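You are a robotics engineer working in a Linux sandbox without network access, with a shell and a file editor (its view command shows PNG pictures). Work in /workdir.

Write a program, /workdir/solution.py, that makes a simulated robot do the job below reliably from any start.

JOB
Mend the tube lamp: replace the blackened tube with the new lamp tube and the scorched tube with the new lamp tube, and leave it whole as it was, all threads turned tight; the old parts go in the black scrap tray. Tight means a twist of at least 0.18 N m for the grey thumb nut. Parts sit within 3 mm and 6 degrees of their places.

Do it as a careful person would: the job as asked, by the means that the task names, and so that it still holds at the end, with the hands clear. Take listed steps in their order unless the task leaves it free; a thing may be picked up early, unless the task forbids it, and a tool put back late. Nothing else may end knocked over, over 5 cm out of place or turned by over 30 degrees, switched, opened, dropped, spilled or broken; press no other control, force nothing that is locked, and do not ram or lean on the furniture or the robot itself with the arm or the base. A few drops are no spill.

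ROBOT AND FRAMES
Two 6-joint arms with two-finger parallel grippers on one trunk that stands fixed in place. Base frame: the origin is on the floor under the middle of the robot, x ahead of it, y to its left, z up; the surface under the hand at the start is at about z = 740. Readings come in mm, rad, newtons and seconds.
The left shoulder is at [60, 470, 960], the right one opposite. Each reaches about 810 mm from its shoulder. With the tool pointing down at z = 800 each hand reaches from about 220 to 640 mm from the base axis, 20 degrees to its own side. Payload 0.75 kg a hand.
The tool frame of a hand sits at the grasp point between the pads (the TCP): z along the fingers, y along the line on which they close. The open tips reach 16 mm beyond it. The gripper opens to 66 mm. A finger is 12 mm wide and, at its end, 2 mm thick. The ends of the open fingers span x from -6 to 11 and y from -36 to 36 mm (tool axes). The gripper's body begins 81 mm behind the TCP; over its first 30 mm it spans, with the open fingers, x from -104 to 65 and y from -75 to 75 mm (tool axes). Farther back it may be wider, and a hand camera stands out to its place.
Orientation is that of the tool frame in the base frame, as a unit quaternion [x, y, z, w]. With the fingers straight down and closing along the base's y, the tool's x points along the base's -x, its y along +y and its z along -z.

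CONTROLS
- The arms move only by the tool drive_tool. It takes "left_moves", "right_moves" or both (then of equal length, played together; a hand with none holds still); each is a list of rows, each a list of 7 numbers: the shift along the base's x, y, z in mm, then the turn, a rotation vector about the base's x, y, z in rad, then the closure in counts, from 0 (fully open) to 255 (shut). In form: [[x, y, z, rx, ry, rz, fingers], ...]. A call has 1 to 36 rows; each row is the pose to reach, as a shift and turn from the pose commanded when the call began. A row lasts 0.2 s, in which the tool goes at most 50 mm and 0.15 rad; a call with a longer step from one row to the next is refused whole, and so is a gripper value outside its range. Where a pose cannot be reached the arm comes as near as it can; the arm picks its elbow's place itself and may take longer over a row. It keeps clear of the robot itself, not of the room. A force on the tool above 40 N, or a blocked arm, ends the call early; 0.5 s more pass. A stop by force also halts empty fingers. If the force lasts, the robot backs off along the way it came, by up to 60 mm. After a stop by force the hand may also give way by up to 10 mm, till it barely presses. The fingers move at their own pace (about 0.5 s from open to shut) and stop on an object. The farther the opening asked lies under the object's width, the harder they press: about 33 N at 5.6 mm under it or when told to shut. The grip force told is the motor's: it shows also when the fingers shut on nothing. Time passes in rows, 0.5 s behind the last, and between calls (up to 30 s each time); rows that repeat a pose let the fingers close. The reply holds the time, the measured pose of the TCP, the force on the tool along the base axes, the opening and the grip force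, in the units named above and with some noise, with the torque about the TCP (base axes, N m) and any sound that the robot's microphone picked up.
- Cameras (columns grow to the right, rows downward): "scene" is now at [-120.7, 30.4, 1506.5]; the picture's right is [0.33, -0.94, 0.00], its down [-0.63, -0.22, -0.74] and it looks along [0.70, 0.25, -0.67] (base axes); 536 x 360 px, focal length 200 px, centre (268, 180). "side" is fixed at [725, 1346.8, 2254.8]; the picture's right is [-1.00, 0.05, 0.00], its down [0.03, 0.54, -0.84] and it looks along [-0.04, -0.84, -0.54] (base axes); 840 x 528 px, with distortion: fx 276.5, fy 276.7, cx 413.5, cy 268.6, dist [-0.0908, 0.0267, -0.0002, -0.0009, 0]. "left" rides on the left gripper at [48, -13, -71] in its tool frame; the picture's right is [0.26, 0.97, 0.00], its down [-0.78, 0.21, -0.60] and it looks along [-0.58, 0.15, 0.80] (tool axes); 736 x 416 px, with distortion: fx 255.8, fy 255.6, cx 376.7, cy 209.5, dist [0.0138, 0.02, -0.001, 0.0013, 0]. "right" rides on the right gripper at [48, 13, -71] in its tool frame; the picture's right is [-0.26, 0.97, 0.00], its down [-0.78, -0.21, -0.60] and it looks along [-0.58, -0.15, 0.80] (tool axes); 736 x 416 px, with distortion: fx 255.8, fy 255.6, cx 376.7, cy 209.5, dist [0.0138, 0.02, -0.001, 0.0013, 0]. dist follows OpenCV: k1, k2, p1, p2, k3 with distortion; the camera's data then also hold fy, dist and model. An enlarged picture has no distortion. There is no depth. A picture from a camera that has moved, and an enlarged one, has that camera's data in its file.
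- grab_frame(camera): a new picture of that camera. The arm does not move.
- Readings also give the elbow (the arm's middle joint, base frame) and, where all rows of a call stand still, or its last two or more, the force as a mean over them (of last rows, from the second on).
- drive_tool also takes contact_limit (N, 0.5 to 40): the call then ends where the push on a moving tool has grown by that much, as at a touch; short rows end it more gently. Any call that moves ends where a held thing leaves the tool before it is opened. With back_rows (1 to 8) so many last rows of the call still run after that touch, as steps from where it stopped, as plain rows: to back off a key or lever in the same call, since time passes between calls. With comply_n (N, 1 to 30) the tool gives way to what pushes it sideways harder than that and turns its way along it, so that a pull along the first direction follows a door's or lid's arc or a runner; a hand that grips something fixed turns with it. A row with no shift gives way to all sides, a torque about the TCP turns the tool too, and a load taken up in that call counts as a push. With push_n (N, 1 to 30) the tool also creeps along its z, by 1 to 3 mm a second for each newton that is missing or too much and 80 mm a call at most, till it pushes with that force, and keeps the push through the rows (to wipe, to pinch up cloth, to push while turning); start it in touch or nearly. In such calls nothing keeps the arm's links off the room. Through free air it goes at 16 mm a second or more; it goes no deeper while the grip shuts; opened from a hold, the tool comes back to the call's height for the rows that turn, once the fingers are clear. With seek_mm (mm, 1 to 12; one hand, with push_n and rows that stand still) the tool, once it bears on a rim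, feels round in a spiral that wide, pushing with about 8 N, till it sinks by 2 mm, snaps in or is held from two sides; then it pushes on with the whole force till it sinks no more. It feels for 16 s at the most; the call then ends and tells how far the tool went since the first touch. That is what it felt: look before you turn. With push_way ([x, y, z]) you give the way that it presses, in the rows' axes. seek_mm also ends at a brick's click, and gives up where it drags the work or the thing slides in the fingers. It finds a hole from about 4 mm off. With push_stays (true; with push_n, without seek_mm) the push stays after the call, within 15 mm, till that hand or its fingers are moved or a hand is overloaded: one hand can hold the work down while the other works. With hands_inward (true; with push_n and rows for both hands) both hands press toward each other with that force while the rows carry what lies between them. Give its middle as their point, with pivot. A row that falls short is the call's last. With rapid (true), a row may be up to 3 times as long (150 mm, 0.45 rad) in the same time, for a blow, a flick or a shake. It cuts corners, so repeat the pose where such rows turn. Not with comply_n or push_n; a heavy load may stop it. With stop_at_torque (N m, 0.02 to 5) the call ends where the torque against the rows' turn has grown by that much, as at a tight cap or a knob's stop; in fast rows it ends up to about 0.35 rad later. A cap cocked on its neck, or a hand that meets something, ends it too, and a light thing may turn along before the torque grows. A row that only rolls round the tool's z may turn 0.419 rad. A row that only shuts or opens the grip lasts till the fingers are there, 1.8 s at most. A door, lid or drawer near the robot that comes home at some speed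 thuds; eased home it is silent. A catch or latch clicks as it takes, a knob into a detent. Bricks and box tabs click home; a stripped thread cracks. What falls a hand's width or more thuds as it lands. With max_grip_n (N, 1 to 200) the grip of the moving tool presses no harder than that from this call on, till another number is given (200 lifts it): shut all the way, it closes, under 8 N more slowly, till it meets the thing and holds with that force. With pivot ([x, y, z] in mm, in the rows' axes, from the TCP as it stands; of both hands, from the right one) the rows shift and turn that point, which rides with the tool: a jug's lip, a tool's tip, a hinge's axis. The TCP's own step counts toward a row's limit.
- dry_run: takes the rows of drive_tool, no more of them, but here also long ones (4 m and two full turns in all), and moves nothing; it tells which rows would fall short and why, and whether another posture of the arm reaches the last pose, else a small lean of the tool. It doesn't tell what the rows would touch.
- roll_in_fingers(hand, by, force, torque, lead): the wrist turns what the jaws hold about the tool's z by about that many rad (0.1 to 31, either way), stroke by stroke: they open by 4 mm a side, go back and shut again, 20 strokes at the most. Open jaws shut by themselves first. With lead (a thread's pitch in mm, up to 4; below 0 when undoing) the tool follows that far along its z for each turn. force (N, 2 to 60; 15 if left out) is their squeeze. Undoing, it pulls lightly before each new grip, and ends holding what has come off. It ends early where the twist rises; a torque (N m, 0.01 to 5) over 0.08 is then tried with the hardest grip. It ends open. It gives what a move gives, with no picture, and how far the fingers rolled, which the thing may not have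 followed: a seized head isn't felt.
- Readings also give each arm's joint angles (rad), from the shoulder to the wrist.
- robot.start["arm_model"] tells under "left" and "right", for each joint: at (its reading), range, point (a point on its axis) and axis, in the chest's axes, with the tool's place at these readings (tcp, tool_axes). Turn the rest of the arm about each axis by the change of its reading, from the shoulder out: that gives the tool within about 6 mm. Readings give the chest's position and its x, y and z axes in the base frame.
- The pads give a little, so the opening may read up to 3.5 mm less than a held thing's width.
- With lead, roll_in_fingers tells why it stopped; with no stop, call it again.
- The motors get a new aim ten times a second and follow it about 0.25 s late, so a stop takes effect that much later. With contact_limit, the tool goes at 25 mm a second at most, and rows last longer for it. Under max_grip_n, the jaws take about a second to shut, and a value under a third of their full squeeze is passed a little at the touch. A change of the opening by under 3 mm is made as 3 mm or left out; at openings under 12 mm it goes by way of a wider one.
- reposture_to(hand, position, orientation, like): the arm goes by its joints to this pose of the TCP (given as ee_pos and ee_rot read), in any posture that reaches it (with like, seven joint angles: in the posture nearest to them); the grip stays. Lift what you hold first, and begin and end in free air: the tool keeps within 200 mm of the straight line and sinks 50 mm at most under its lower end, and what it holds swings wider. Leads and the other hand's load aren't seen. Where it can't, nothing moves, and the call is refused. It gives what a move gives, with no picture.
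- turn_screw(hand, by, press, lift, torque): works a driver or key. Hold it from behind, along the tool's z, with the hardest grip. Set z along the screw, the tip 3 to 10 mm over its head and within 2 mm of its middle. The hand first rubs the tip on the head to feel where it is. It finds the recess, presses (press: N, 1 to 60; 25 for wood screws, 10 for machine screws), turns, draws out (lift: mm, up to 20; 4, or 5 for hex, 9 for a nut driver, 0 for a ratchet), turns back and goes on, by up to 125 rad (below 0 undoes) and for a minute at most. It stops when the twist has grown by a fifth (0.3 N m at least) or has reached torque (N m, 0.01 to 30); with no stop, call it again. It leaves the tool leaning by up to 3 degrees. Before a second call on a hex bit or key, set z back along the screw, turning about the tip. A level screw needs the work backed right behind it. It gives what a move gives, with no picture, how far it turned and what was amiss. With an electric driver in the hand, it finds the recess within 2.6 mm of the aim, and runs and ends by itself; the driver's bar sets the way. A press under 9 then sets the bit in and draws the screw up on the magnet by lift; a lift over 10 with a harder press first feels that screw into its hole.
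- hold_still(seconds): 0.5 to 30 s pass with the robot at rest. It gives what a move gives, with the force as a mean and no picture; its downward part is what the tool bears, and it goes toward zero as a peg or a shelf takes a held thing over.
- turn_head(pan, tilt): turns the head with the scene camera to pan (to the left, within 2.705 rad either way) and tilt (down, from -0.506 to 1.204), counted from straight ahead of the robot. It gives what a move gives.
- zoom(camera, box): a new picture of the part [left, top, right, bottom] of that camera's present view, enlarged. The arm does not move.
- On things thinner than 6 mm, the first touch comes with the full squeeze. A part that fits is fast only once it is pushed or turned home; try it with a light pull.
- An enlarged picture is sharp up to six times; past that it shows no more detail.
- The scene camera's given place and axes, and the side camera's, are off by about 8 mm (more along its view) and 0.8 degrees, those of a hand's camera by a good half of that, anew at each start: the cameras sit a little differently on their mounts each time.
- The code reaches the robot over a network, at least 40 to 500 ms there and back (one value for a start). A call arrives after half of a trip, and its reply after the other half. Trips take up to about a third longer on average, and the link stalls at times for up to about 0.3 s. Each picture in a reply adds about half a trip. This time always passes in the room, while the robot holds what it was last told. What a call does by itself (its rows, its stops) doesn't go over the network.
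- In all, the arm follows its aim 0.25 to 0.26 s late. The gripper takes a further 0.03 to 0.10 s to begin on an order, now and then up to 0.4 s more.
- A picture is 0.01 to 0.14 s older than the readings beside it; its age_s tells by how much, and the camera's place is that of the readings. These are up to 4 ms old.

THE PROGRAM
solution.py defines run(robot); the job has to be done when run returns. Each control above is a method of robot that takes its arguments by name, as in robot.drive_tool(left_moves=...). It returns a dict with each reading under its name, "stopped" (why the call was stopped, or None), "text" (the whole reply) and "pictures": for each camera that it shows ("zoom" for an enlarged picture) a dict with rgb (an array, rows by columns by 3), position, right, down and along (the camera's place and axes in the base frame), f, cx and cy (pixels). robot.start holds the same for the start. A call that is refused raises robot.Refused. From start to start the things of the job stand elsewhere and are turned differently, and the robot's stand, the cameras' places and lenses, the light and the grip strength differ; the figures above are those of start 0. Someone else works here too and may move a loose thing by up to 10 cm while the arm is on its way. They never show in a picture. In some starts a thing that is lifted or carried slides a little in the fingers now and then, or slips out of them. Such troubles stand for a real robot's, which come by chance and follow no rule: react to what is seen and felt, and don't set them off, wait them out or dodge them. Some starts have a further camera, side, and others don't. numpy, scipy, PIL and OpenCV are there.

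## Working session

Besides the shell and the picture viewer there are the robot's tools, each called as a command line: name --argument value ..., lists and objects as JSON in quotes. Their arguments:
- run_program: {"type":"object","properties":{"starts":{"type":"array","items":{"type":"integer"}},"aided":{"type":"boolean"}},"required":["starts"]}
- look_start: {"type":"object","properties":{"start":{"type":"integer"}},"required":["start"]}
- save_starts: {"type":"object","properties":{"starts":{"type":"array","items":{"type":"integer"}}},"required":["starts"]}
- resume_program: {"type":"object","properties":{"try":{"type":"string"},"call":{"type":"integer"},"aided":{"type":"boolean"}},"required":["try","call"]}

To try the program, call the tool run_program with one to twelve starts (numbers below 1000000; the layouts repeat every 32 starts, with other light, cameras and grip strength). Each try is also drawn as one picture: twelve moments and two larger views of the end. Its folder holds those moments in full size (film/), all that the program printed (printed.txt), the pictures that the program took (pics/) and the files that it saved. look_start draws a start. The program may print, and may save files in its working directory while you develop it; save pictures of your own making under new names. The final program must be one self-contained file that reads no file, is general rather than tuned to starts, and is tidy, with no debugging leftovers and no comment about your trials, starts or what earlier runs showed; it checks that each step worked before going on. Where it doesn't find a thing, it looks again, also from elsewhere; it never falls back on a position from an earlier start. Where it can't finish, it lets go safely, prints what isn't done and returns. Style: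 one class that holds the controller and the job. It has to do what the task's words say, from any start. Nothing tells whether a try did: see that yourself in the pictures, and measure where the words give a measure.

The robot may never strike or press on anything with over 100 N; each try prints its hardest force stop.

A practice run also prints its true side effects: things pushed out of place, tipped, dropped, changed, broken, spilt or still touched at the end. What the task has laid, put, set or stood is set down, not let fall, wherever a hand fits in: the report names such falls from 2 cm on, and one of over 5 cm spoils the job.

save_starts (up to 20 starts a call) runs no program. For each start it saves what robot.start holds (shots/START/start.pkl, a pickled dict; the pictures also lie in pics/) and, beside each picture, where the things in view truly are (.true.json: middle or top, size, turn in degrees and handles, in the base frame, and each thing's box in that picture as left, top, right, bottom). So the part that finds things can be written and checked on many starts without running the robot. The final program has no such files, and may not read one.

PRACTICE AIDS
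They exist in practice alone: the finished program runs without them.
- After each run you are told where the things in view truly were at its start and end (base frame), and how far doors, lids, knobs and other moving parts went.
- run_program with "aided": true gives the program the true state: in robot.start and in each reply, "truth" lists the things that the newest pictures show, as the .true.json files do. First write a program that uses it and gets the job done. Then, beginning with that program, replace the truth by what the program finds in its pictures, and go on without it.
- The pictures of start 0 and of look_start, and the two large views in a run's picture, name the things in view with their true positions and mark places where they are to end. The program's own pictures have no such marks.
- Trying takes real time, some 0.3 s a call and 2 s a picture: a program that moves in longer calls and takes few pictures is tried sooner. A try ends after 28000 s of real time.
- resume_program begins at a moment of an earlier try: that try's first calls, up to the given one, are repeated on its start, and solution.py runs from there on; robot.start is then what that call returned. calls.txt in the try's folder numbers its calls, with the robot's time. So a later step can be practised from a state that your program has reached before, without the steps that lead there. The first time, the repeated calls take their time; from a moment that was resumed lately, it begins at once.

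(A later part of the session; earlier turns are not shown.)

```bash
cd /workdir && cat src/d_ctl.py
```

```text
# ---------------------------------------------------------------- the controller and the job

OPEN = 66.0
TIGHT = 0.28
CARRY_LEVEL = 935.0
STANDING = (6, 6, 2.5, 0.5, 0.5, 2)
HANDOVER = shift(370, 0, 1080) @ turn(Y, 10) @ turn(X, -90)
BASE_GRIP = pinch([0, -12, -7], 90, 25)
GLASS_GRIP = turn(Y, 180) @ pinch([0, -65, -6], 90, 20)
DROOP = shift(y=-3) @ turn(X, 3.5)
NUT_GRIP = pinch([0, 0, 3], 0)
LEANS = (0, 10, -10, 20, -20, 30)
NUDGES = [(0, 0, 0), (0, 0, 0), (1.5, 0, 0), (-1.5, 0, 0), (0, 1.5, 0), (0, -1.5, 0), (3, 0, 0), (-3, 0, 0)]


def make_thing(name, shape, box, pose, **handling):
    """level: the height at which its frame rests. handling: grips, width, squeeze, slip (in the fingers) and so on."""
    return Record(**{"name": name, "shape": shape, "box": box, "pose": pose, "level": pose[2, 3],
                     "mounted": False, "tilts": (0,), "doubt": STANDING, **handling})


def resting(thing):
    return shift(*thing.pose[:2, 3], thing.level) @ turn(Z, yaw_of(thing.pose))


class Mender:
    def __init__(self, robot):
        self.robot = robot
        self.reading = robot.start
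        self.left, self.right = self.make_arm("left", -1), self.make_arm("right", 1)
        self.arms = [self.left, self.right]
        self.lamp = self.hood = self.reflector = self.stock = self.scrap = None
        self.loose = []
        self.views = []
        self.replies = ""

    def make_arm(self, name, sign):
        arm = Record(name=name, sign=sign, shoulder=np.array([60.0, -470.0 * sign, 960.0]), opening=OPEN,
                     thing=None, held=None, synced=False, driven=np.zeros(6, bool),
                     offsets=np.zeros(6), way=np.zeros(6), give=np.zeros(6), bias=np.zeros((2, 6)))
        picture = self.robot.start["pictures"].get(name) or self.robot.grab_frame(camera=name)["pictures"][name]
        camera = shift(*picture["position"])
        camera[:3, :3] = Rotation.from_matrix(np.c_[picture["right"], picture["down"], picture["along"]]).as_matrix()
        arm.camera = inverse(self.read_pose(arm)) @ camera
        arm.command = self.joints(arm)
        return arm

    # ---- readings

    def call(self, control, **arguments):
        try:
            self.reading = getattr(self.robot, control)(**arguments)
        except self.robot.Refused as refusal:
            raise InterruptedError(f"the robot refused {control} ({refusal})") from refusal
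        self.replies += self.reading["text"]
        return self.reading

    def read_pose(self, arm):
        pose = shift(*self.reading[arm.name + "_ee_pos"])
        pose[:3, :3] = Rotation.from_quat(self.reading[arm.name + "_ee_rot"]).as_matrix()
        return pose

    def joints(self, arm):
        """The joints' readings, made finer with the TCP's."""
        q = np.array(self.reading[arm.name + "_joint angles"])[JOINTS]
        slope = jacobian(arm, q)[:3]
        rest = self.reading[arm.name + "_ee_pos"] - forward(arm, q)[:3, 3]
        return q + slope.T @ np.linalg.solve(slope @ slope.T + 4e4 * np.eye(3), rest)

    def width(self, arm):
        return self.reading[arm.name + "_gripper_width"]

    def tool(self, arm):
        """The tool's true pose, as far as the joints' offsets are known."""
        return forward(arm, self.joints(arm) + arm.offsets)

    def margin(self, arm, poses):
        """How far the arm stays from its limits (rad, or 100 mm of its reach) at a pose or at each of a stack."""
        q = solve(arm, poses) - arm.offsets
        wrist = np.linalg.norm(poses[..., :3, 3] - WRIST * poses[..., :3, 2] - arm.shoulder, axis=-1)
        return np.minimum(np.minimum(q - JOINT_LOW, JOINT_HIGH - q).min(-1), (REACH - wrist) / 100)

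    def lifted_margin(self, arm, poses, lift=50):
        return np.minimum(self.margin(arm, poses), self.margin(arm, shift(z=lift) @ poses))

    # ---- motion

    def lag(self, arm, q, way):
        """How far each joint comes to rest from its command after moving the given way."""
        load = gravity(q)
        sag = [0.0005, 0.001, 0.007, 0, 0.0005, 0] + load * [0, 0.048, 0, 0, 0.015, 0]
        friction = [0.0025, 0.002, 0.004, 0.0025, 0.004, 0.0035] + abs(load) * [0, 0.03, 0.011, 0, 0, 0]
        return sag - way * friction + np.where(way > 0, arm.bias[1], arm.bias[0])

    def commands(self, arm, path, force=(0, 0, 0)):
        """Joint commands that lead the joints along a path in spite of sag and friction, and end with a push."""
        anchor = self.joints(arm)
        lag = anchor - arm.command + arm.give
        give = jacobian(arm, path[-1])[:3].T @ force / 1000 / STIFFNESS
        arm.driven = np.zeros(6, bool)
        result = []
        for q, share in zip(path, ease(len(path))):
            moved = abs(q - anchor) > 0.0012
            arm.way = np.where(moved, np.sign(q - anchor), arm.way)
            arm.driven |= moved
            lag = np.where(moved, self.lag(arm, q, arm.way), lag)
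            anchor = np.where(moved, q, anchor)
            result.append(q - lag + arm.give + share * (give - arm.give))
        arm.give = give
        return result

    def send(self, arm, commands, openings=None, **options):
        openings = [arm.opening] * len(commands) if openings is None else openings
        rows = []
        last = arm.command
        for q, opening in zip(commands, openings):
            step = difference(forward(arm, q), forward(arm, last))
            parts = int(max(norm(step[:3]) / 45, norm(step[3:]) / (0.42 if options.get("rapid") else 0.14))) + 1
            rows += [(last + (q - last) * (k + 1) / parts, opening) for k in range(parts)]
            last = q
        for first in range(0, len(rows), 36):
            origin, moves, spin = forward(arm, arm.command), [], np.zeros(3)
            for q, opening in rows[first:first + 36]:
                step = difference(forward(arm, q), origin)
                if norm(step[3:]) > 1 and step[3:] @ spin < 0:
                    step[3:] -= 2 * np.pi * unit(step[3:])
                spin = step[3:]
                moves.append([*map(float, step), float(np.clip(255 * (1 - opening / OPEN), 0, 255))])
            stopped = self.call("drive_tool", **{arm.name + "_moves": moves}, **options)["stopped"]
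            arm.command, arm.opening = q, opening
            for each in self.arms if stopped else ():
                each.command, each.give, each.synced = self.joints(each), np.zeros(6), False
            self.check_hold(arm)
            if stopped:
                raise InterruptedError(f"the {arm.name} arm was stopped")

    def check_path(self, arm, path):
        """Raise InterruptedError if a joint path would bring the hand up against the other one."""
        gaps = hand_gaps([forward(arm, q + arm.offsets) for q in path], [self.tool(self.arms[arm is self.left])])
        if gaps.min() < 35: print("      gap", gaps.min().round())  #D
        if gaps.min() < min(14, gaps[0] - 3):
            raise InterruptedError("the hands are in each other's way")

    def check_hold(self, arm):
        """Raise InterruptedError if what the hand carried has left it."""
        thing = arm.thing
        if thing and self.width(arm) < thing.width - 5:
            thing.pose, arm.thing = self.tool(arm) @ arm.held, None
            raise InterruptedError(f"the {thing.name} slipped out of the fingers")

    def route(self, arm, start, goal, speed, spin):
        """Joint angles along a straight line, with the wrist turning the way that its limits allow."""
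        q0, q1 = start + arm.offsets, solve(arm, goal)
        origin = forward(arm, q0)[:3, 3]
        count = int(np.ceil(5 * max(norm(goal[:3, 3] - origin) / speed, abs(q1 - q0)[[0, 3, 5]].max() / spin,
                                    norm(difference(goal, forward(arm, q0))[3:]) / spin))) + 2
        path = []
        for share in ease(count):
            pose = forward(arm, q0 + share * (q1 - q0))
            pose[:3, 3] = origin + share * (goal[:3, 3] - origin)
            path.append(solve(arm, pose) - arm.offsets)
        return path

    def move(self, arm, *goals, speed=140, spin=0.45, free=True, force=(0, 0, 0), **options):
        path = [self.joints(arm)]
        for goal in goals:
            path += self.route(arm, path[-1], goal, speed, spin)
        self.check_path(arm, path)
        self.send(arm, self.commands(arm, path[1:], force), **options)
        self.note(arm, path[-1], free)  #D
        if free:
            error = np.clip(self.joints(arm) - path[-1], -0.012, 0.012)
            for k, way in enumerate(SIDES):
                arm.bias[k] += 0.15 * error * (arm.driven & (arm.way == way))

    def settle(self, arm, goal, within=0.8, tries=4):
        for _ in range(tries):
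            error = difference(goal, self.tool(arm))
            if norm(error[:3]) < within and norm(error[3:]) < 0.012:
                break
            self.move(arm, goal, speed=30)

    def jump(self, arm, goal):
        """Go by the joints through free air; this also makes the command known."""
        q = solve(arm, goal) - arm.offsets
        command = self.commands(arm, [q])[0]
        pose = forward(arm, command)
        self.call("reposture_to", hand=arm.name, position=pose[:3, 3].tolist(),
                  orientation=Rotation.from_matrix(pose[:3, :3]).as_quat().tolist(),
                  like=np.insert(command, 2, 0).tolist())
        arm.command, arm.synced = command, True
        self.note(arm, q, "jump")  #D
        self.check_hold(arm)

    def travel(self, arm, goal):
        """Go to a goal by way of a level that clears everything on the table."""
        here = self.tool(arm)
        raised = [within_reach(arm, shift(z=max(CARRY_LEVEL - pose[2, 3], 0)) @ pose) for pose in (here, goal)]
        if not arm.synced:
            self.move(arm, raised[0])
            self.jump(arm, self.tool(arm))
        elif norm(goal[:2, 3] - here[:2, 3]) < 25 and norm(difference(goal, here)[3:]) < 0.3:
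            raised = []
        self.move(arm, *[pose for pose in raised if pose[2, 3] < CARRY_LEVEL + 1], within_reach(arm, goal))

    def play(self, arm, *parts, **options):
        """One call made of joint paths, of poses to go to slowly and of openings for the fingers."""
        path, openings, opening = [self.joints(arm)], [], arm.opening
        for part in parts:
            if np.isscalar(part):
                part, opening = path[-1:] * 2, part
            elif isinstance(part, np.ndarray):
                part = self.route(arm, path[-1], part, 40, 0.45)
            path += part
            openings += [opening] * len(part)
        self.send(arm, self.commands(arm, path[1:]), openings, **options)

    def twist(self, arm):
        """The torque, in N m, that holds the wrist back from where it was told to roll."""
        q = self.joints(arm)
        return (STIFFNESS * arm.way * (arm.command + self.lag(arm, q, arm.way) - q))[5]

    def grip(self, arm, opening, force=None):
        options = {} if force is None else {"max_grip_n": force}
        self.send(arm, [arm.command] * 2, [opening] * 2, **options)
        return self.width(arm)

    def park(self, arm):
        self.travel(arm, hand([290, -560 * arm.sign, 1060], 0))

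    # ---- seeing

    def look(self, arm, masked=True):
        picture = self.robot.grab_frame(camera=arm.name)["pictures"][arm.name]
        tool = self.tool(arm)
        view = make_view(picture, tool @ arm.camera)
        view.arm, view.q, view.tool, view.width = arm, self.joints(arm), tool, self.width(arm)
        view.picture = picture  #D
        if masked:
            self.mask_fingers(view)
        return view

    def mask_fingers(self, view):
        for hull in finger_hulls(view.width):
            block(view, apply(view.tool, hull))

    def calibrate_camera(self, arm, views):
        """Find how the camera sits on the hand from the edges of the open fingers."""
        shape = finger_model(views[0].width)
        for view in views:
            view.pose = arm.camera
        starts = [locate(view, shape, np.eye(4), (4, 4, 4, 0.6, 0.6, 0.6), 25).pose for view in views[:3]]
        fit = max((track(views, shape, start, (4, 4, 4, 0.5, 0.5, 0.5), (6, 4, 3)) for start in starts),
                  key=lambda f: f.score)
        arm.camera = inverse(fit.pose) @ arm.camera
        print(arm.name, "camera", arm.camera[:3, 3], fit.share)  #D
        for view in views:
            view.pose = view.tool @ arm.camera
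            self.mask_fingers(view)

    def calibrate_joints(self, fixes):
        """Fit the joints' offsets and the lamp's place to sightings of the lamp."""
        def residuals(x):
            lamp, offsets = on_table(*x[12:]), {"left": x[:6], "right": x[6:12]}
            rows = [x[:12] / 0.06]
            for arm, q, relative in fixes:
                error = difference(lamp @ shift(z=FLANGE), forward(arm, q + offsets[arm.name]) @ relative @ shift(z=FLANGE))
                rows.append(np.r_[error[:3] / 1.5, error[3:] / 0.005])
            return np.concatenate(rows)
        start = np.r_[self.left.offsets, self.right.offsets, self.lamp.pose[:2, 3], yaw_of(self.lamp.pose)]
        x = least_squares(residuals, least_squares(residuals, start, loss="soft_l1").x, loss="cauchy", f_scale=2).x
        self.left.offsets, self.right.offsets, self.lamp.pose = x[:6], x[6:12], on_table(*x[12:])

    def viewpoints(self, arm, target, count, distances, floor):
        """Well spread tool poses from which the camera sees a point from above, clear of the fingers."""
        random = np.random.default_rng(0)
        sight = unit(np.array([-0.3, -0.13 * arm.sign, 0.93]))
        across = unit(np.cross(target - arm.shoulder, Z))
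        poses = []
        for lean in (20, 35, 50, 65):
            for _ in range(600):
                pose = (turn(across, random.uniform(-10, lean)) @ turn(np.cross(across, Z), random.uniform(-15, 15))
                        @ hand([0, 0, 0], random.uniform(-160, 160)))
                line_of_sight = pose[:3, :3] @ sight
                pose[:3, 3] = target - random.uniform(*distances) * line_of_sight - apply(pose, arm.camera[:3, 3])
                if line_of_sight[2] < -0.55 and pose[2, 3] > floor and pose[0, 3] > 200 and self.margin(arm, pose) > 0.08:
                    poses.append(pose)
            if len(poses) > 80:
                break
        if not poses:
            return []
        angles = np.array([solve(arm, pose) for pose in poses]) * [2, 2, 1.5, 1, 1, 0.5]
        chosen = [int(np.linalg.norm(angles - angles.mean(0), axis=1).argmin())]
        while len(chosen) < min(count, len(poses)):
            chosen.append(int(np.linalg.norm(angles[:, None] - angles[chosen], axis=2).min(1).argmax()))
        return [poses[k] for k in sorted(chosen, key=lambda k: angles[k, 5])]

    def aimed(self, arm, target, distance):
        """A tool pose from which the camera sees a point between the fingers, from as high above as it can."""
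        sight = unit(np.array([-0.36, -0.13 * arm.sign, 0.92]))
        outward = np.degrees(np.arctan2(*(target - arm.shoulder)[1::-1]))
        for lean in range(-20, 60, 5):
            pose = hand([0, 0, 0], outward, lean)
            pose[:3, 3] = target - apply(pose, arm.camera[:3, 3] + distance * sight)
            if self.margin(arm, pose) > 0.1:
                return pose
        return None

    def overlook(self, arm, targets):
        poses = [self.aimed(arm, np.array([*target, TABLE + 50]), 460) for target in targets]
        views = []
        for pose in poses:
            if pose is not None and pose[2, 3] > 980:
                self.jump(arm, pose)
                views.append(self.look(arm, masked=False))
        self.park(arm)
        return views
```

```bash
cd /workdir && cat src/e_find.py src/f_plan.py
```

```text
    # ---- finding things

    def best_fit(self, views, shape, low, high, yaws, cell=4.0, floor=TABLE, doubt=(10, 10, 6, 2, 2, 4), swing=False):
        """All fits of a model that stands somewhere in a region, the best first."""
        fits = []
        for view in views:
            for guess in search(view, shape, low, high, yaws, cell, 2 if len(views) > 1 else 5, floor):
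                fits.append(locate(view, shape, guess, doubt, 10, swing))
                fits[-1].view = view
        return sorted(fits, key=lambda fit: -fit.score)

    def survey(self):
        """Look over the table, find the lamp and calibrate both arms on it."""
        for arm in self.arms:
            self.jump(arm, hand([290, -560 * arm.sign, 1060], 0))
        for arm, targets in ((self.left, [(420, 720), (600, 620), (420, 500), (600, 380), (430, 300), (440, 150), (430, 0)]),
                             (self.right, [(420, -450), (600, -300), (420, -200), (620, -60), (430, -40), (440, 120)])):
            views = self.overlook(arm, targets)
            self.calibrate_camera(arm, views)
            self.views += views
        shape, doubt = closed_lamp(), (20, 20, 20, 4, 4, 4)
        fits = self.best_fit(self.views[3:7] + self.views[-4:], shape, (280, -200), (620, 480), np.arange(-170, -9, 4.0),
                             doubt=doubt, swing=True)
        if fits[0].share < 0.65:
            raise RuntimeError("the lamp is not to be seen")
        self.lamp = make_thing("lamp", shape, LAMP_BOX, on_table(*fits[0].pose[:2, 3], yaw_of(fits[0].pose)))
        fixes = [(fit.view.arm, fit.view.q, inverse(fit.view.tool) @ fit.pose) for fit in fits
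                 if fit.share > 0.65 and fit.score > 0.5 * fits[0].score and norm(fit.pose[:3, 3] - fits[0].pose[:3, 3]) < 120]
        for arm in self.arms:
            self.calibrate_joints(fixes)
            for pose in self.viewpoints(arm, apply(self.lamp.pose, [0, 20, FLANGE]), 7, (170, 300), 930):
                self.jump(arm, pose)
                view = self.look(arm)
                self.views.append(view)
                fit = locate(view, shape, self.lamp.pose, doubt, 45, True)
                if fit.share > 0.65 and fit.support > 60:
                    fixes.append((arm, view.q, inverse(view.tool) @ fit.pose))
                    self.calibrate_joints(fixes)
            self.park(arm)
        print(np.degrees(self.left.offsets), np.degrees(self.right.offsets), self.lamp.pose[:2, 3], yaw_of(self.lamp.pose), len(fixes))  #D
        for view in self.views:
            view.tool = forward(view.arm, view.q + view.arm.offsets)
            view.pose = view.tool @ view.arm.camera

    def map_table(self):
        """Find the trays, the table's edges and whatever else stands on it."""
        own = [[view for view in self.views if view.arm is arm] for arm in self.arms]
        trays = []
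        for name, shape, views, low, high in (("tube tray", stock_model(), own[0][:5], (280, 200), (640, 780)),
                                              ("scrap tray", scrap_model(), own[1][:5], (280, -580), (660, -20))):
            fit = self.best_fit(views, shape, low, high, np.arange(-180, 0, 5.0))[0]
            if fit.share < 0.7:
                raise RuntimeError(f"the {name} is not to be seen")
            trays.append(make_thing(name, shape, TRAY_BOX, on_table(*fit.pose[:2, 3], yaw_of(fit.pose))))
        self.stock, self.scrap = trays
        likeness = np.concatenate([wood_likeness(views, self.lamp.pose) for views in own])
        votes, looks = (likeness > 0.55).sum(0), np.isfinite(likeness).sum(0)
        wood = (votes > 0) & (votes >= 0.5 * looks) | (looks == 0) & footprint(self.lamp.pose, LAMP_BOX, 70)
        wood |= footprint(self.lamp.pose, LAMP_BOX, 12)
        rows = np.flatnonzero(wood[:, 30:80].mean(1) > 0.7)
        top = np.zeros_like(wood)
        top[rows[0]:rows[-1] + 1, np.flatnonzero(wood[rows].mean(0) > 0.5)[0]:] = True
        clutter = top & ~wood & (MAP_POINTS[..., 0] > 500)
        for tray in trays:
            clutter &= ~footprint(tray.pose, TRAY_BOX, 25)
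        self.from_edge = depths(top)
        self.from_clutter = depths(cv2.morphologyEx(clutter.astype(np.uint8), cv2.MORPH_OPEN, np.ones((9, 9))) == 0)
        self.views = []

    def look_past(self, arm):
        """A view in which what the hand carries is blanked out."""
        view = self.look(arm)
        if arm.thing:
            block(view, apply(view.tool @ arm.held, corners(*np.array(arm.thing.box) + [[-2], [2]])))
        return view

    def is_apart(self, thing, pose):
        """Whether a place is not that of the thing's twin."""
        return all(norm(pose[:2, 3] - other.pose[:2, 3]) > 15
                   for other in self.loose if other is not thing and other.name == thing.name)

    def fix(self, arm, thing, reach=25, doubt=None):
        """Correct a thing's place from where the hand is now; tell whether it is seen there.

        Without a doubt given, a poor fit is also tried farther along the thing's edges, in case it was moved."""
        view = self.look_past(arm)
        fit = max((locate(view, thing.shape, resting(thing) @ about(thing.shape.centre, turn(X, tilt)), doubt or thing.doubt, reach)
                   for tilt in thing.tilts), key=lambda fit: fit.score)
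        if fit.share < 0.85 and doubt is None:
            for step in np.concatenate([np.outer((-75, -50, -25, 25, 50, 75), axis) for axis in (X, Y)]):
                rival = locate(view, thing.shape, resting(thing) @ shift(*step), thing.doubt, 25)
                if rival.share > max(fit.share + 0.05, 0.75) and rival.score > fit.score + 3 and self.is_apart(thing, rival.pose):
                    fit = rival
        self.debug("fix " + thing.name, view, thing.shape, fit, thing.pose)  #D
        seen = fit.share > 0.58 and fit.support > 8
        if seen:
            thing.pose = fit.pose
        return seen

    def find(self, arm, thing):
        """Search for a thing round its last known place, from above and then from other sides."""
        size = norm(np.subtract(*thing.box)[:2])
        middle, yaw = apply(resting(thing), thing.shape.centre), yaw_of(thing.pose)
        for offset, swing in (((0, 0), 45), ((-80, 0), 180), ((0, 100), 180), ((0, -100), 180), ((80, 0), 180)):
            pose = self.aimed(arm, middle + [*offset, 0], 260 + 0.4 * size)
            if pose is None or pose[2, 3] < CARRY_LEVEL - 30:
                continue
            self.travel(arm, pose)
            view = self.look_past(arm)
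            fits = self.best_fit([view], thing.shape, thing.pose[:2, 3] - 150, thing.pose[:2, 3] + 150,
                                 yaw + np.arange(-swing, swing + 1, 5.0), 1 + size / 120, thing.level)
            fits = [fit for fit in fits if self.is_apart(thing, fit.pose)]
            if fits: self.debug("find " + thing.name, view, thing.shape, fits[0], thing.pose)  #D
            if fits and fits[0].share > 0.72 and fits[0].support > 8:
                thing.pose = fits[0].pose
                return
        raise RuntimeError(f"the {thing.name} is not to be seen")

    def fix_held(self, arm):
        """Measure how the thing lies in the fingers. A larger slip is believed only where it fits clearly better."""
        view, thing = self.look(arm), arm.thing
        guess = view.tool @ arm.held
        fit = locate(view, thing.shape, guess, np.minimum(thing.slip, (2, 2, 1, 0.6, 0.6, 0.6)), 10)
        slipped = max((locate(view, thing.shape, view.tool @ about(9 * Z, turn(Y, tilt)) @ arm.held, thing.slip, 25)
                       for tilt in (0, -6, 6)), key=lambda fit: fit.score)
        if slipped.score > fit.score + 1: print(f"      loose {slipped.score:.1f} {slipped.share:.2f} tight {fit.score:.1f} {fit.share:.2f}")  #D
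        if slipped.score > fit.score + 4:
            fit = slipped
        self.debug("held " + thing.name, view, thing.shape, fit, guess)  #D
        if fit.share > 0.5:
            arm.held = inverse(view.tool) @ fit.pose

    # ---- taking and leaving things

    def hover(self, arm, thing, relative, opening=None):
        """Bring the hand to a pose that is tied to a thing, and see the thing from there."""
        for _ in range(3):
            self.travel(arm, thing.pose @ relative)
            if opening is not None and opening != arm.opening:
                self.grip(arm, opening)
            expected = thing.pose
            if not self.fix(arm, thing):
                self.find(arm, thing)
            elif norm(difference(thing.pose @ relative, expected @ relative)[:3]) < 15:
                return
        raise InterruptedError(f"the {thing.name} is not where it seemed to be")

    def close_in(self, arm, thing, grip, opening, back=70):
        """Put the open fingers round a grip on a thing, looking on the way down."""
        self.hover(arm, thing, grip @ shift(z=-back), opening)
        for heights, speed in (((22,), 70), ((6, 0), 40)):
            expected = thing.pose @ grip
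            self.move(arm, *[shift(z=height) @ expected for height in heights], speed=speed)
            if not self.fix(arm, thing, 15) or norm(difference(thing.pose @ grip, expected)[:3]) > 9:
                raise InterruptedError(f"the {thing.name} has gone from its place")
        self.settle(arm, thing.pose @ grip, 1.0, 2)
        self.show(arm, "closed in", thing.pose @ grip)  #D
        if norm(difference(thing.pose @ grip, self.tool(arm))[:3]) > 4:
            raise InterruptedError(f"the fingers don't get round the {thing.name}")

    def grasp(self, arm, thing):
        if abs(self.grip(arm, 0, thing.squeeze) - thing.width) > 3.5:
            raise InterruptedError(f"the fingers missed the {thing.name}")
        arm.thing, arm.held = thing, inverse(self.tool(arm)) @ thing.pose
        self.show(arm, "grasped " + thing.name, thing.pose)  #D

    def pick(self, arm, thing, grip):
        """Lift a thing that lies free."""
        self.close_in(arm, thing, grip, min(thing.width + 20, 44))
        self.grasp(arm, thing)
        self.move(arm, shift(z=45) @ self.tool(arm), speed=50)
        self.fix_held(arm)

    def let_go(self, arm, room=16):
        """Stop pushing and open the fingers."""
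        if arm.thing:
            arm.thing.pose, arm.thing = self.tool(arm) @ arm.held, None
        self.play(arm, shift(z=0.3) @ self.tool(arm), min(self.width(arm) + room, OPEN))

    def put_down(self, arm, place, room=16):
        """Carry the thing to a place, lower it until it rests there and leave it."""
        thing = arm.thing
        self.travel(arm, shift(z=35) @ place @ inverse(arm.held))
        self.fix_held(arm)
        goal = place @ inverse(arm.held)
        self.move(arm, shift(z=8) @ goal, speed=50)
        for depth in (4, 9, 14):
            self.move(arm, shift(z=-depth) @ goal, speed=15, free=False)
            self.show(arm, f"down {depth}", goal)  #D
            if self.tool(arm)[2, 3] > goal[2, 3] - depth + 1.5:
                break
        self.let_go(arm, room)
        thing.level = thing.pose[2, 3]
        self.move(arm, shift(z=45) @ self.tool(arm), speed=60)

    # ---- planning

    def room(self, *things):
        """The distance of each of the map's cells from the trays, the loose things and the given ones."""
        covered = [footprint(thing.pose, thing.box) for thing in (self.stock, self.scrap, *self.loose, *things)]
        return depths(~np.any(covered, 0))

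    def holder_margin(self, lamps):
        """The right arm's margin for pressing on the middle of the lamp's rear housing."""
        place = facing(self.right, lamps @ shift(0, 125, FLANGE))
        return np.max([self.lifted_margin(self.right, place @ pinch([0, 0, 0], 0, lean), 30) for lean in (40, 55)], 0)

    def holder_grip(self, socket):
        """How the right hand best presses on the lamp, in line with a socket and clear of the left hand there."""
        arm, lamp, grips, worth = self.right, resting(self.lamp), [], []
        places = [shift(x, y, FLANGE) for x in range(-75, 116, 38) for y in (118, 133)] + [shift(124, y, 88) for y in (-45, 45)]
        tilts = list(product(range(-60, 61, 20), range(20, 71, 10), (0, 90, -90, 150, -150)))
        for swing, lean, roll in tilts:
            tilt = hand([0, 0, 0], swing, lean) @ turn(Z, roll)
            tips = apply(tilt, [[0, 0, 16], [9.6, 0, 16]])
            grips += list(facing(arm, lamp @ places) @ shift(*-tips[tips[:, 2].argmin()]) @ tilt)
            worth += [-abs(place[0, 3] - SOCKETS[socket][0, 3]) / 4 - abs(place[1, 3] - 100) / 20
                      - abs(swing) / 10 - abs(lean - 35) / 5 - abs(roll) / 50 for place in places]
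        grips = np.array(grips)
        body = hand_points(grips)[:, HAND_POINTS[:, 2] < -50]
        clear = body[..., 2].min(1) > TABLE + 45
        for obstacle, height in ((depths(~footprint(lamp, LAMP_BOX)), 124), (self.room(), 80), (self.from_clutter, 250)):
            clear &= ((map_values(obstacle, body) > 12) | (body[..., 2] > TABLE + height)).all(1)
        margins = self.lifted_margin(arm, grips, 30)
        usable = np.flatnonzero(clear & (margins > 0))
        busy = [lamp @ SOCKETS[socket] @ shift(0, y, z) @ BASE_GRIP for y, z in ((2, 0), (-18, 0), (-18, 35), (0, 35), (-30, 70), (-30, 120))]
        if len(usable):
            gaps = hand_gaps(grips[usable], busy)
            best = (np.array(worth)[usable] + 2 * np.minimum(gaps, 30) + 400 * np.minimum(margins[usable], 0.08)).argmax()
            g = inverse(lamp) @ grips[usable[best]]; print("holder", socket, apply(g, [5, 0, 16])[:2].round(), tilts[usable[best] // len(places)], gaps[best].round(), margins[usable[best]].round(2))  #D
            if gaps[best] > 18:
                return inverse(lamp) @ grips[usable[best]]
        return None

    def nut_margins(self, lamps, side):
        return np.array([self.lifted_margin(arm, facing(arm, lamps @ shift(side * STUD_X, 0, FLANGE)) @ NUT_GRIP, 30)
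                         for arm in self.arms])

    def working_margin(self, lamps):
        """How well the arms reach all that they have to do on the lamp, for a stack of its poses."""
        margins = [self.lifted_margin(self.left, lamps @ socket @ shift(y=y) @ BASE_GRIP, 40)
                   for socket in SOCKETS[::3] for y in (4, -18)]
        margins += [self.nut_margins(lamps, side).max(0) for side in SIDES]
        return np.min([*margins, self.holder_margin(lamps)], 0)

    def choose_grip(self, thing, *poses):
        """The arm and the grip that suit a thing best in all of these poses."""
        def worth(option):
            arm, grip = option
            return min(*self.lifted_margin(arm, np.array(poses) @ grip), 0.2) - 0.3 * (1 + grip[2, 2]) - 0.01 * arm.sign
        arm, grip = max(((arm, grip) for arm in self.arms for grip in thing.grips), key=worth)
        if self.margin(arm, np.array(poses) @ grip).min() < 0:
            raise RuntimeError(f"the {thing.name} is out of reach")
        return arm, grip

    def plate_margins(self, poses):
        """The margins for holding the hood, or the reflector on it, by arm and grip."""
        return np.array([self.lifted_margin(arm, poses @ grip, 70) for arm in self.arms for grip in self.hood.grips])

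    def way_is_clear(self, start, end):
        """Whether the hood can be carried from one pose to the other without coming near the clutter."""
        arm, grip = self.choose_grip(self.hood, start, end)
        path = self.route(arm, solve(arm, start @ grip) - arm.offsets, end @ grip, 200, 1)
        poses = np.array([forward(arm, q + arm.offsets) for q in path]) @ inverse(grip)
        return least(self.from_clutter, poses, HOOD_BOX).min() > 15

    def plan_bench(self, stay):
        """Where the lamp is best worked on (None: where it is), and where its hood can wait meanwhile.

        stay is what it is worth, in mm of dragging, to leave the lamp where it stands."""
        here, room = resting(self.lamp), self.room()
        steps = np.array([[x, y, 0] for x in range(-150, 151, 10) for y in range(-300, 201, 10)])
        lamps = np.concatenate([[here], arrange(here[:3, 3] + steps, yaw_of(here) + np.arange(-70, 21, 10))])
        cost = np.linalg.norm(lamps[:, :2, 3] - here[:2, 3], axis=1) + 3 * np.degrees(np.arccos(np.clip(lamps[:, :2, 0] @ here[:2, 0], -1, 1)))
        cost += 1.2 * np.maximum(waist_lever(self.left, lamps) - 250, 0)
        spare = np.min([least(self.from_clutter, lamps, LAMP_BOX) - 10, least(self.from_edge, lamps, LAMP_BOX),
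                        least(room, lamps, LAMP_BOX) - 35, 100 * self.working_margin(lamps) - 2], 0)
        spare[0] = min(least(room, lamps[:1], LAMP_BOX)[0] - 35, 100 * self.working_margin(here) - 2)
        cost[1:] += 12 * np.maximum(12 - spare[1:], 0)
        cost[0] += (150 - 40 * spare[0]) * (spare[0] < 0) - stay

        points = MAP_POINTS[::2, ::2][(np.minimum(room, self.from_clutter)[::2, ::2] > 90) & (self.from_edge[::2, ::2] > 50)]
        hoods = arrange(points[points[:, 0] < 720] - HOOD_BOX[0][2] * Z, np.arange(-180, 180, 10))
        clear = np.min([least(self.from_clutter, hoods, HOOD_BOX) - 10, least(room, hoods, HOOD_BOX),
                        least(self.from_edge, hoods, HOOD_BOX) + 40], 0)
        hoods, clear = hoods[clear > 5], clear[clear > 5]
        reaches = self.plate_margins(hoods) > 0.08

        plans = []
        for k in np.argsort(cost)[:250]:
            if plans and cost[k] > min(plan.cost for plan in plans):
                break
            usable = np.flatnonzero(reaches[self.plate_margins(lamps[k]) > (0.12 if k else 0.03)].any(0))
            if not len(usable):
                continue
            gap = np.minimum(clear[usable], least(depths(~footprint(lamps[k], LAMP_BOX)), hoods[usable], HOOD_BOX) - 6 * (k > 0))
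            extra = 8 * np.maximum(28 - gap, 0) + np.linalg.norm(hoods[usable, :2, 3] - lamps[k][:2, 3], axis=1) / 20
            for j in np.argsort(extra)[:40:3]:
                if gap[j] > 5 and self.way_is_clear(lamps[k], hoods[usable[j]]):
                    plans.append(Record(lamp=lamps[k] if k else None, hood=hoods[usable[j]], cost=cost[k] + extra[j], gap=gap[j], spare=spare[k]))
                    break
        if not plans:
            raise RuntimeError("there is no room for the hood")
        return min(plans, key=lambda plan: plan.cost)

    def nut_place(self, arm):
        """A bare spot near the arm's hand where a nut is out of the way."""
        hood = Record(pose=self.hood_place, box=HOOD_BOX)
        clear = np.min([self.room(hood) - 45, self.from_edge - 35, self.from_clutter - 110,
                        depths(~footprint(self.lamp.pose, LAMP_BOX)) - 110], 0)[::2, ::2]
        places = facing(arm, arrange(MAP_POINTS[::2, ::2].reshape(-1, 3), [0]))
        worth = np.minimum(np.minimum(clear.ravel(), 150 * (self.lifted_margin(arm, places @ NUT_GRIP, 80) - 0.1)), 15)
        return places[(worth - np.linalg.norm(places[:, :3, 3] - self.tool(arm)[:3, 3], axis=1) / 100).argmax()]

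    def bare_place(self, arm):
        """A spot of the table where the hand can leave whatever it carries."""
        thing = arm.thing
        room = np.min([self.room(self.lamp), self.from_edge, self.from_clutter - 40], 0)
        places = arrange(MAP_POINTS[::4, ::4].reshape(-1, 3) - thing.box[0][2] * Z, range(0, 360, 20))
        places = places @ turn(Y, 180 * (arm.held[2, 2] > 0))
        reach = 150 * self.lifted_margin(arm, places @ inverse(arm.held))
        return places[np.minimum(least(room, places, thing.box), reach).argmax()]
```

```bash
cd /workdir && sed -n 1,270p src/g_job.py
```

```text
    # ---- the lamp as a whole

    def drag_lamp(self, goal):
        """Slide the closed lamp over the table by its handle."""
        lamp = self.lamp
        arm, grip = self.choose_grip(self.hood, resting(lamp), goal)
        self.close_in(arm, lamp, grip, 40)
        self.hood.pose = lamp.pose
        self.grasp(arm, self.hood)
        target = shift(z=lamp.pose[2, 3] - goal[2, 3]) @ goal @ grip
        way = unit((target[:3, 3] - self.tool(arm)[:3, 3]) * [1, 1, 0])
        extra = np.zeros(6)
        for _ in range(5):
            self.move(arm, shift(*extra[:3]) @ target @ rotation(-extra[5] * Z), speed=35, spin=0.15, free=False, force=3 * way + 6 * Z)
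            rest = difference(target, self.tool(arm)) * [1, 1, 0, 0, 0, 1]
            self.show(arm, "dragged", target)  #D
            if norm(rest[:3]) < 5 and abs(rest[5]) < 0.03:
                break
            extra += 0.7 * rest
        lamp.pose = self.tool(arm) @ arm.held
        self.let_go(arm, 26)
        self.move(arm, shift(z=60) @ self.tool(arm), speed=60)
        if not self.fix(arm, lamp, 40, (10, 10, 2.5, 0.5, 0.5, 6)):
            self.find(arm, lamp)
        self.park(arm)

    def arrange_bench(self):
        """Bring the lamp to where the arms can work on it, if it isn't there."""
        self.hood = make_thing("hood", hood_model(), HOOD_BOX, self.lamp.pose, width=17.5, squeeze=200,
                               slip=(5, 0.7, 3, 1.5, 3, 1), grips=[pinch([0, 0, 119], h, lean) for h in (0, 180) for lean in LEANS])
        self.home = self.lamp.pose
        for stay in (50, 150, 250, 1e4):
            plan = self.plan_bench(stay)
            print("plan", None if plan.lamp is None else difference(plan.lamp, resting(self.lamp)), plan.hood[:2, 3], plan.gap, plan.spare)  #D
            if plan.lamp is None:
                break
            self.attempt(self.drag_lamp, plan.lamp)
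        self.hood_place = plan.hood

    def put_lamp_home(self):
        for _ in range(3):
            off = difference(self.home @ shift(y=33), resting(self.lamp) @ shift(y=33))
            if norm(off[:2]) < 20 and abs(off[5]) < 0.14:
                break
            self.attempt(self.drag_lamp, self.home)

    def hold_lamp(self, socket, brace):
        """Press the lamp onto the table with the right hand, and brace it by so many N toward its rear."""
        arm, lamp = self.right, self.lamp
        self.hover(arm, lamp, inverse(lamp.pose) @ self.aimed(arm, apply(lamp.pose, [70, 50, 95]), 230), 44)
        grip = self.holder_grip(socket)
        if grip is None:
            return self.park(arm)
        self.travel(arm, shift(z=45) @ lamp.pose @ grip)
        self.fix(arm, lamp, 12, (3, 3, 2, 0.4, 0.4, 1))
        self.grip(arm, 0, 200)
        self.move(arm, shift(z=8) @ lamp.pose @ grip, speed=50)
        self.settle(arm, shift(z=8) @ lamp.pose @ grip, 1.2, 2)
        self.move(arm, shift(z=-3) @ lamp.pose @ grip, speed=20, free=False)
        for force in (-23 * Z, -23 * Z + brace * lamp.pose[:3, 1]):
            self.move(arm, self.tool(arm), free=False, force=force)
        self.show(arm, "holding", lamp.pose @ shift(*grip[:3, 3]))  #D
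        if norm(difference(self.tool(arm), lamp.pose @ grip)[:3]) > 14:
            raise InterruptedError("the right hand slid off the lamp")

    def release_lamp(self):
        """Take the left hand out of the way, and then the right one off the lamp."""
        self.park(self.left)
        self.move(self.right, self.tool(self.right), free=False)
        self.move(self.right, shift(z=30) @ self.tool(self.right), speed=60)

    # ---- nuts

    def stud(self, arm, side):
        return facing(arm, self.lamp.pose @ shift(side * STUD_X, 0, FLANGE))

    def plan_strokes(self, side, arm=None):
        """The arm that works on a stud, and the headings between which its wrist can turn there."""
        arm = arm or self.arms[int((np.minimum(self.nut_margins(self.lamp.pose, side), 0.2) + [0.01, 0]).argmax())]
        headings = np.arange(-178, 179, 2.0)
        rolls = solve(arm, np.array([self.stud(arm, side) @ turn(Z, h) @ NUT_GRIP for h in headings]))[:, 5] - arm.offsets[5]
        free = headings[abs(rolls) < JOINT_HIGH[5] - 0.04]
        return Record(arm=arm, side=side, first=free[0], last=free[-1], span=(free[-1] - free[0]) / 360, grip=NUT_GRIP)

    def on_stud(self, plan, heading, height):
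        return self.stud(plan.arm, plan.side) @ shift(z=height) @ turn(Z, heading) @ plan.grip

    def stroke(self, plan, start, end, height, rise=0.0):
        """Joint angles that carry the fingers round the stud."""
        count = int(abs(end - start) / 22) + 3
        shares = np.cumsum(np.minimum(np.minimum(np.arange(1, count + 1), np.arange(count, 0, -1)), 2.5))
        return [solve(plan.arm, self.on_stud(plan, start + s * (end - start), height + s * rise)) - plan.arm.offsets
                for s in shares / shares[-1]]

    def nut_comes_off(self, plan, heading, height):
        """Pull on the nut; if it holds, the lamp's side comes up with it."""
        arm = plan.arm
        self.move(arm, self.on_stud(plan, heading, height + 8), speed=30, free=False)
        view = self.look(arm)
        fit = locate(view, self.lamp.shape, resting(self.lamp), (4, 4, 5, 1.5, 2, 1.5), 15)
        gap = (view.tool @ inverse(plan.grip))[2, 3] - apply(fit.pose, [plan.side * STUD_X, 0, FLANGE])[2] - height
        short = self.on_stud(plan, heading, height + 8)[2, 3] - view.tool[2, 3]
        self.show(arm, f"pulled: gap {gap:.1f} short {short:.1f} share {fit.share:.2f} {fit.support:.0f} {fit.spread[2]:.1f}", self.stud(arm, plan.side))  #D
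        return gap > 4.5 if fit.share > 0.7 and fit.spread[2] < 1.5 else short < 1.5

    def undo_nut(self, nut):
        """Turn a nut off its stud; it ends in the fingers."""
        plan = self.plan_strokes(nut.side)
        arm, lamp = plan.arm, self.lamp
        self.close_in(arm, lamp, inverse(lamp.pose) @ self.on_stud(plan, 0, nut.height + 1), 44)
        self.play(arm, self.stroke(plan, 0, plan.first, nut.height + 1), rapid=True)
        while nut.height < 11:
            self.fix(arm, lamp, 12, (2, 2, 1, 0.3, 0.3, 1))
            self.settle(arm, self.on_stud(plan, plan.first, nut.height), 1.2)
            self.play(arm, 0.0, self.stroke(plan, plan.first, plan.last, nut.height, plan.span), rapid=True, max_grip_n=25)
            self.show(arm, f"undone {nut.height + plan.span:.2f}", self.stud(arm, nut.side))  #D
            if abs(self.width(arm) - nut.width) > 3.5:
                raise InterruptedError("the fingers missed the nut")
            nut.height += plan.span
            if nut.height > 4 and self.nut_comes_off(plan, plan.last, nut.height):
                arm.thing, arm.held, nut.mounted = nut, inverse(NUT_GRIP), False
                self.move(arm, self.on_stud(plan, plan.last, 30), speed=40)
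                return self.play(arm, self.stroke(plan, plan.last, 0, 30), rapid=True)
            self.play(arm, self.on_stud(plan, plan.last, nut.height), 44.0,
                      self.stroke(plan, plan.last, plan.first, nut.height), rapid=True)
        raise RuntimeError("a nut doesn't come off")

    def take_nut(self, nut, arm):
        if not self.holder_of(nut):
            self.pick(arm, nut, inverse(nut.pose) @ facing(arm, nut.pose) @ NUT_GRIP)
        arm.held = shift(*arm.held[:3, 3]) @ turn(Y, 180)

    def remove_nut(self, nut):
        if nut.mounted:
            self.undo_nut(nut)
        arm = self.holder_of(nut) or self.plan_strokes(nut.side).arm
        self.take_nut(nut, arm)
        self.put_down(arm, self.nut_place(arm))
        self.loose.append(nut)
        self.park(arm)

    def find_stud(self, plan, nudges):
        """Set the nut down here and there on the stud's end; tell whether it has sunk over it."""
        arm = plan.arm
        for nudge in nudges:
            self.settle(arm, shift(*nudge) @ self.on_stud(plan, plan.last, 14.5), 0.5, 3)
            self.show(arm, "over stud", self.on_stud(plan, plan.last, 0))  #D
            self.move(arm, shift(*nudge) @ self.on_stud(plan, plan.last, 4.5), speed=12, free=False)
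            self.show(arm, "on stud", self.on_stud(plan, plan.last, 0))  #D
            if self.tool(arm)[2, 3] < self.on_stud(plan, plan.last, 8.8)[2, 3]:
                return True
        return False

    def start_nut(self, nut):
        """Set a nut on its stud and turn it until it holds."""
        plan = self.plan_strokes(nut.side, self.holder_of(nut))
        arm, lamp = plan.arm, self.lamp
        self.take_nut(nut, arm)
        self.hover(arm, lamp, inverse(lamp.pose) @ self.on_stud(plan, 0, 45))
        for radius, count in ((1.3, 6), (2.4, 10), (1.3, 6)):
            self.move(arm, self.on_stud(plan, 0, 18), speed=50)
            self.fix_held(arm)
            self.fix(arm, lamp, 12, (3, 3, 2, 0.4, 0.4, 1))
            plan.grip = shift(*-(NUT_GRIP @ arm.held)[:3, 3]) @ NUT_GRIP
            self.play(arm, self.stroke(plan, 0, plan.last, 17), rapid=True)
            heading = plan.last
            if self.find_stud(plan, [0 * X, *ring(0, radius, count)["points"]]):
                self.play(arm, self.stroke(plan, plan.last, plan.first, 4, -plan.span), rapid=True)
                self.show(arm, "started", self.on_stud(plan, plan.first, 0))  #D
                heading = plan.first
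                if not self.nut_comes_off(plan, heading, 5.5):
                    self.move(arm, self.on_stud(plan, heading, 5.5), speed=30, free=False)
                    nut.mounted, nut.height = True, 5.5
                    self.loose = [thing for thing in self.loose if thing is not nut]
                    return self.leave_nut(arm)
            self.move(arm, self.on_stud(plan, heading, 18), speed=30)
        raise InterruptedError("the nut doesn't take the thread")

    def leave_nut(self, arm):
        self.let_go(arm, 20)
        self.move(arm, shift(z=45) @ self.tool(arm), speed=60, free=False)

    def run_nut_down(self, nut):
        """Turn a nut down its stud with a light grip, which slips before the thread can suffer."""
        plan = self.plan_strokes(nut.side)
        arm, lamp, heading = plan.arm, self.lamp, 0
        self.close_in(arm, lamp, inverse(lamp.pose) @ self.on_stud(plan, 0, nut.height + 1), 44)
        for _ in range(int(nut.height / plan.span) + 2):
            self.play(arm, 44.0, self.stroke(plan, heading, plan.last, nut.height + 1), rapid=True)
            self.fix(arm, lamp, 12, (2, 2, 1, 0.3, 0.3, 1))
            self.settle(arm, self.on_stud(plan, plan.last, nut.height), 1.2)
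            if abs(self.grip(arm, 0, 12) - nut.width) > 3.5:
                raise InterruptedError("the fingers missed the nut")
            top, nut.height, heading = nut.height, max(nut.height - plan.span, 0), plan.first
            try:
                self.play(arm, self.stroke(plan, plan.last, plan.first, top, nut.height - top), rapid=True)
            except InterruptedError:
                break
            self.show(arm, f"done up {top - plan.span:.2f} twist {self.twist(arm):.2f}", self.stud(arm, nut.side))  #D
            if self.twist(arm) > 0.11:
                break
        self.leave_nut(arm)

    def tighten_nut(self, nut):
        """Turn a nut on in small steps with the full grip; tell whether it has got tight."""
        plan = self.plan_strokes(nut.side)
        arm, lamp, heading = plan.arm, self.lamp, 10.0
        self.close_in(arm, lamp, inverse(lamp.pose) @ self.on_stud(plan, 15, 0.5), 44)
        self.move(arm, self.on_stud(plan, heading, 0.5))
        idle, twist = max(self.twist(arm), 0), 0
        if abs(self.grip(arm, 0, 200) - nut.width) > 3.5:
            raise InterruptedError("the fingers missed the nut")
        while twist < TIGHT and heading > -25:
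            heading -= 1.4 if twist < 0.08 else 0.5
            self.move(arm, self.on_stud(plan, heading, 0.5), free=False)
            twist = self.twist(arm) - idle
            self.show(arm, f"tighten {heading:.1f} twist {twist:.2f} idle {idle:.2f}", self.stud(arm, nut.side))  #D
        self.leave_nut(arm)
        return twist >= TIGHT

    def refit_nut(self, nut):
        if not nut.mounted:
            self.start_nut(nut)
        for _ in range(4):
            self.run_nut_down(nut)
            if self.tighten_nut(nut):
                return self.park(self.plan_strokes(nut.side).arm)
        raise InterruptedError("the nut doesn't get tight")

    # ---- hood and reflector

    def remove_plate(self, plate, place, shape_without):
        arm = self.holder_of(plate)
        if not arm:
            arm, grip = self.choose_grip(plate, self.lamp.pose if plate.mounted else plate.pose, place)
            if plate.mounted:
                self.close_in(arm, self.lamp, grip, plate.width + 22)
                plate.pose = self.lamp.pose
                self.grasp(arm, plate)
                plate.mounted, self.lamp.shape = False, shape_without
                self.move(arm, shift(z=24) @ self.tool(arm), shift(z=60) @ self.tool(arm), speed=25, free=False)
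                self.fix_held(arm)
            else:
                self.pick(arm, plate, grip)
        self.put_down(arm, place)
        self.loose.append(plate)
        self.park(arm)

    def refit_plate(self, plate, lead_in, shape_with):
        """lead_in: the places, from the seat, by way of which the plate goes down."""
        lamp, arm = self.lamp, self.holder_of(plate)
        if not arm:
            arm, grip = self.choose_grip(plate, plate.pose, lamp.pose)
            self.hover(arm, lamp, shift(z=45) @ grip, plate.width + 22)
            self.pick(arm, plate, grip)
        self.travel(arm, lamp.pose @ shift(*lead_in[0]) @ inverse(arm.held))
        for nudge in NUDGES:
            self.fix_held(arm)
            self.fix(arm, lamp, 10, (2, 2, 0.5, 0.2, 0.2, 0.7))
            seat = shift(*lamp.pose[:3, :3] @ nudge) @ levelled(lamp.pose @ shift(z=FLANGE)) @ shift(z=-FLANGE)
            for step in lead_in[1:]:
                self.move(arm, seat @ shift(*step) @ inverse(arm.held), speed=25, free=False)
                self.settle(arm, seat @ shift(*step) @ inverse(arm.held), 0.8, 2)
                self.show(arm, f"lead {step} {(inverse(seat) @ self.tool(arm) @ arm.held @ shift(z=FLANGE))[:3, 3] - FLANGE * Z}", seat)  #D
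            self.move(arm, seat @ shift(z=-3) @ inverse(arm.held), speed=12, free=False)
            self.show(arm, f"seat {(inverse(seat) @ self.tool(arm) @ arm.held @ shift(z=FLANGE))[:3, 3] - FLANGE * Z}", seat)  #D
            if self.tool(arm)[2, 3] < (seat @ inverse(arm.held))[2, 3] + 2:
                break
            self.move(arm, seat @ shift(*lead_in[1]) @ inverse(arm.held), speed=25)
```

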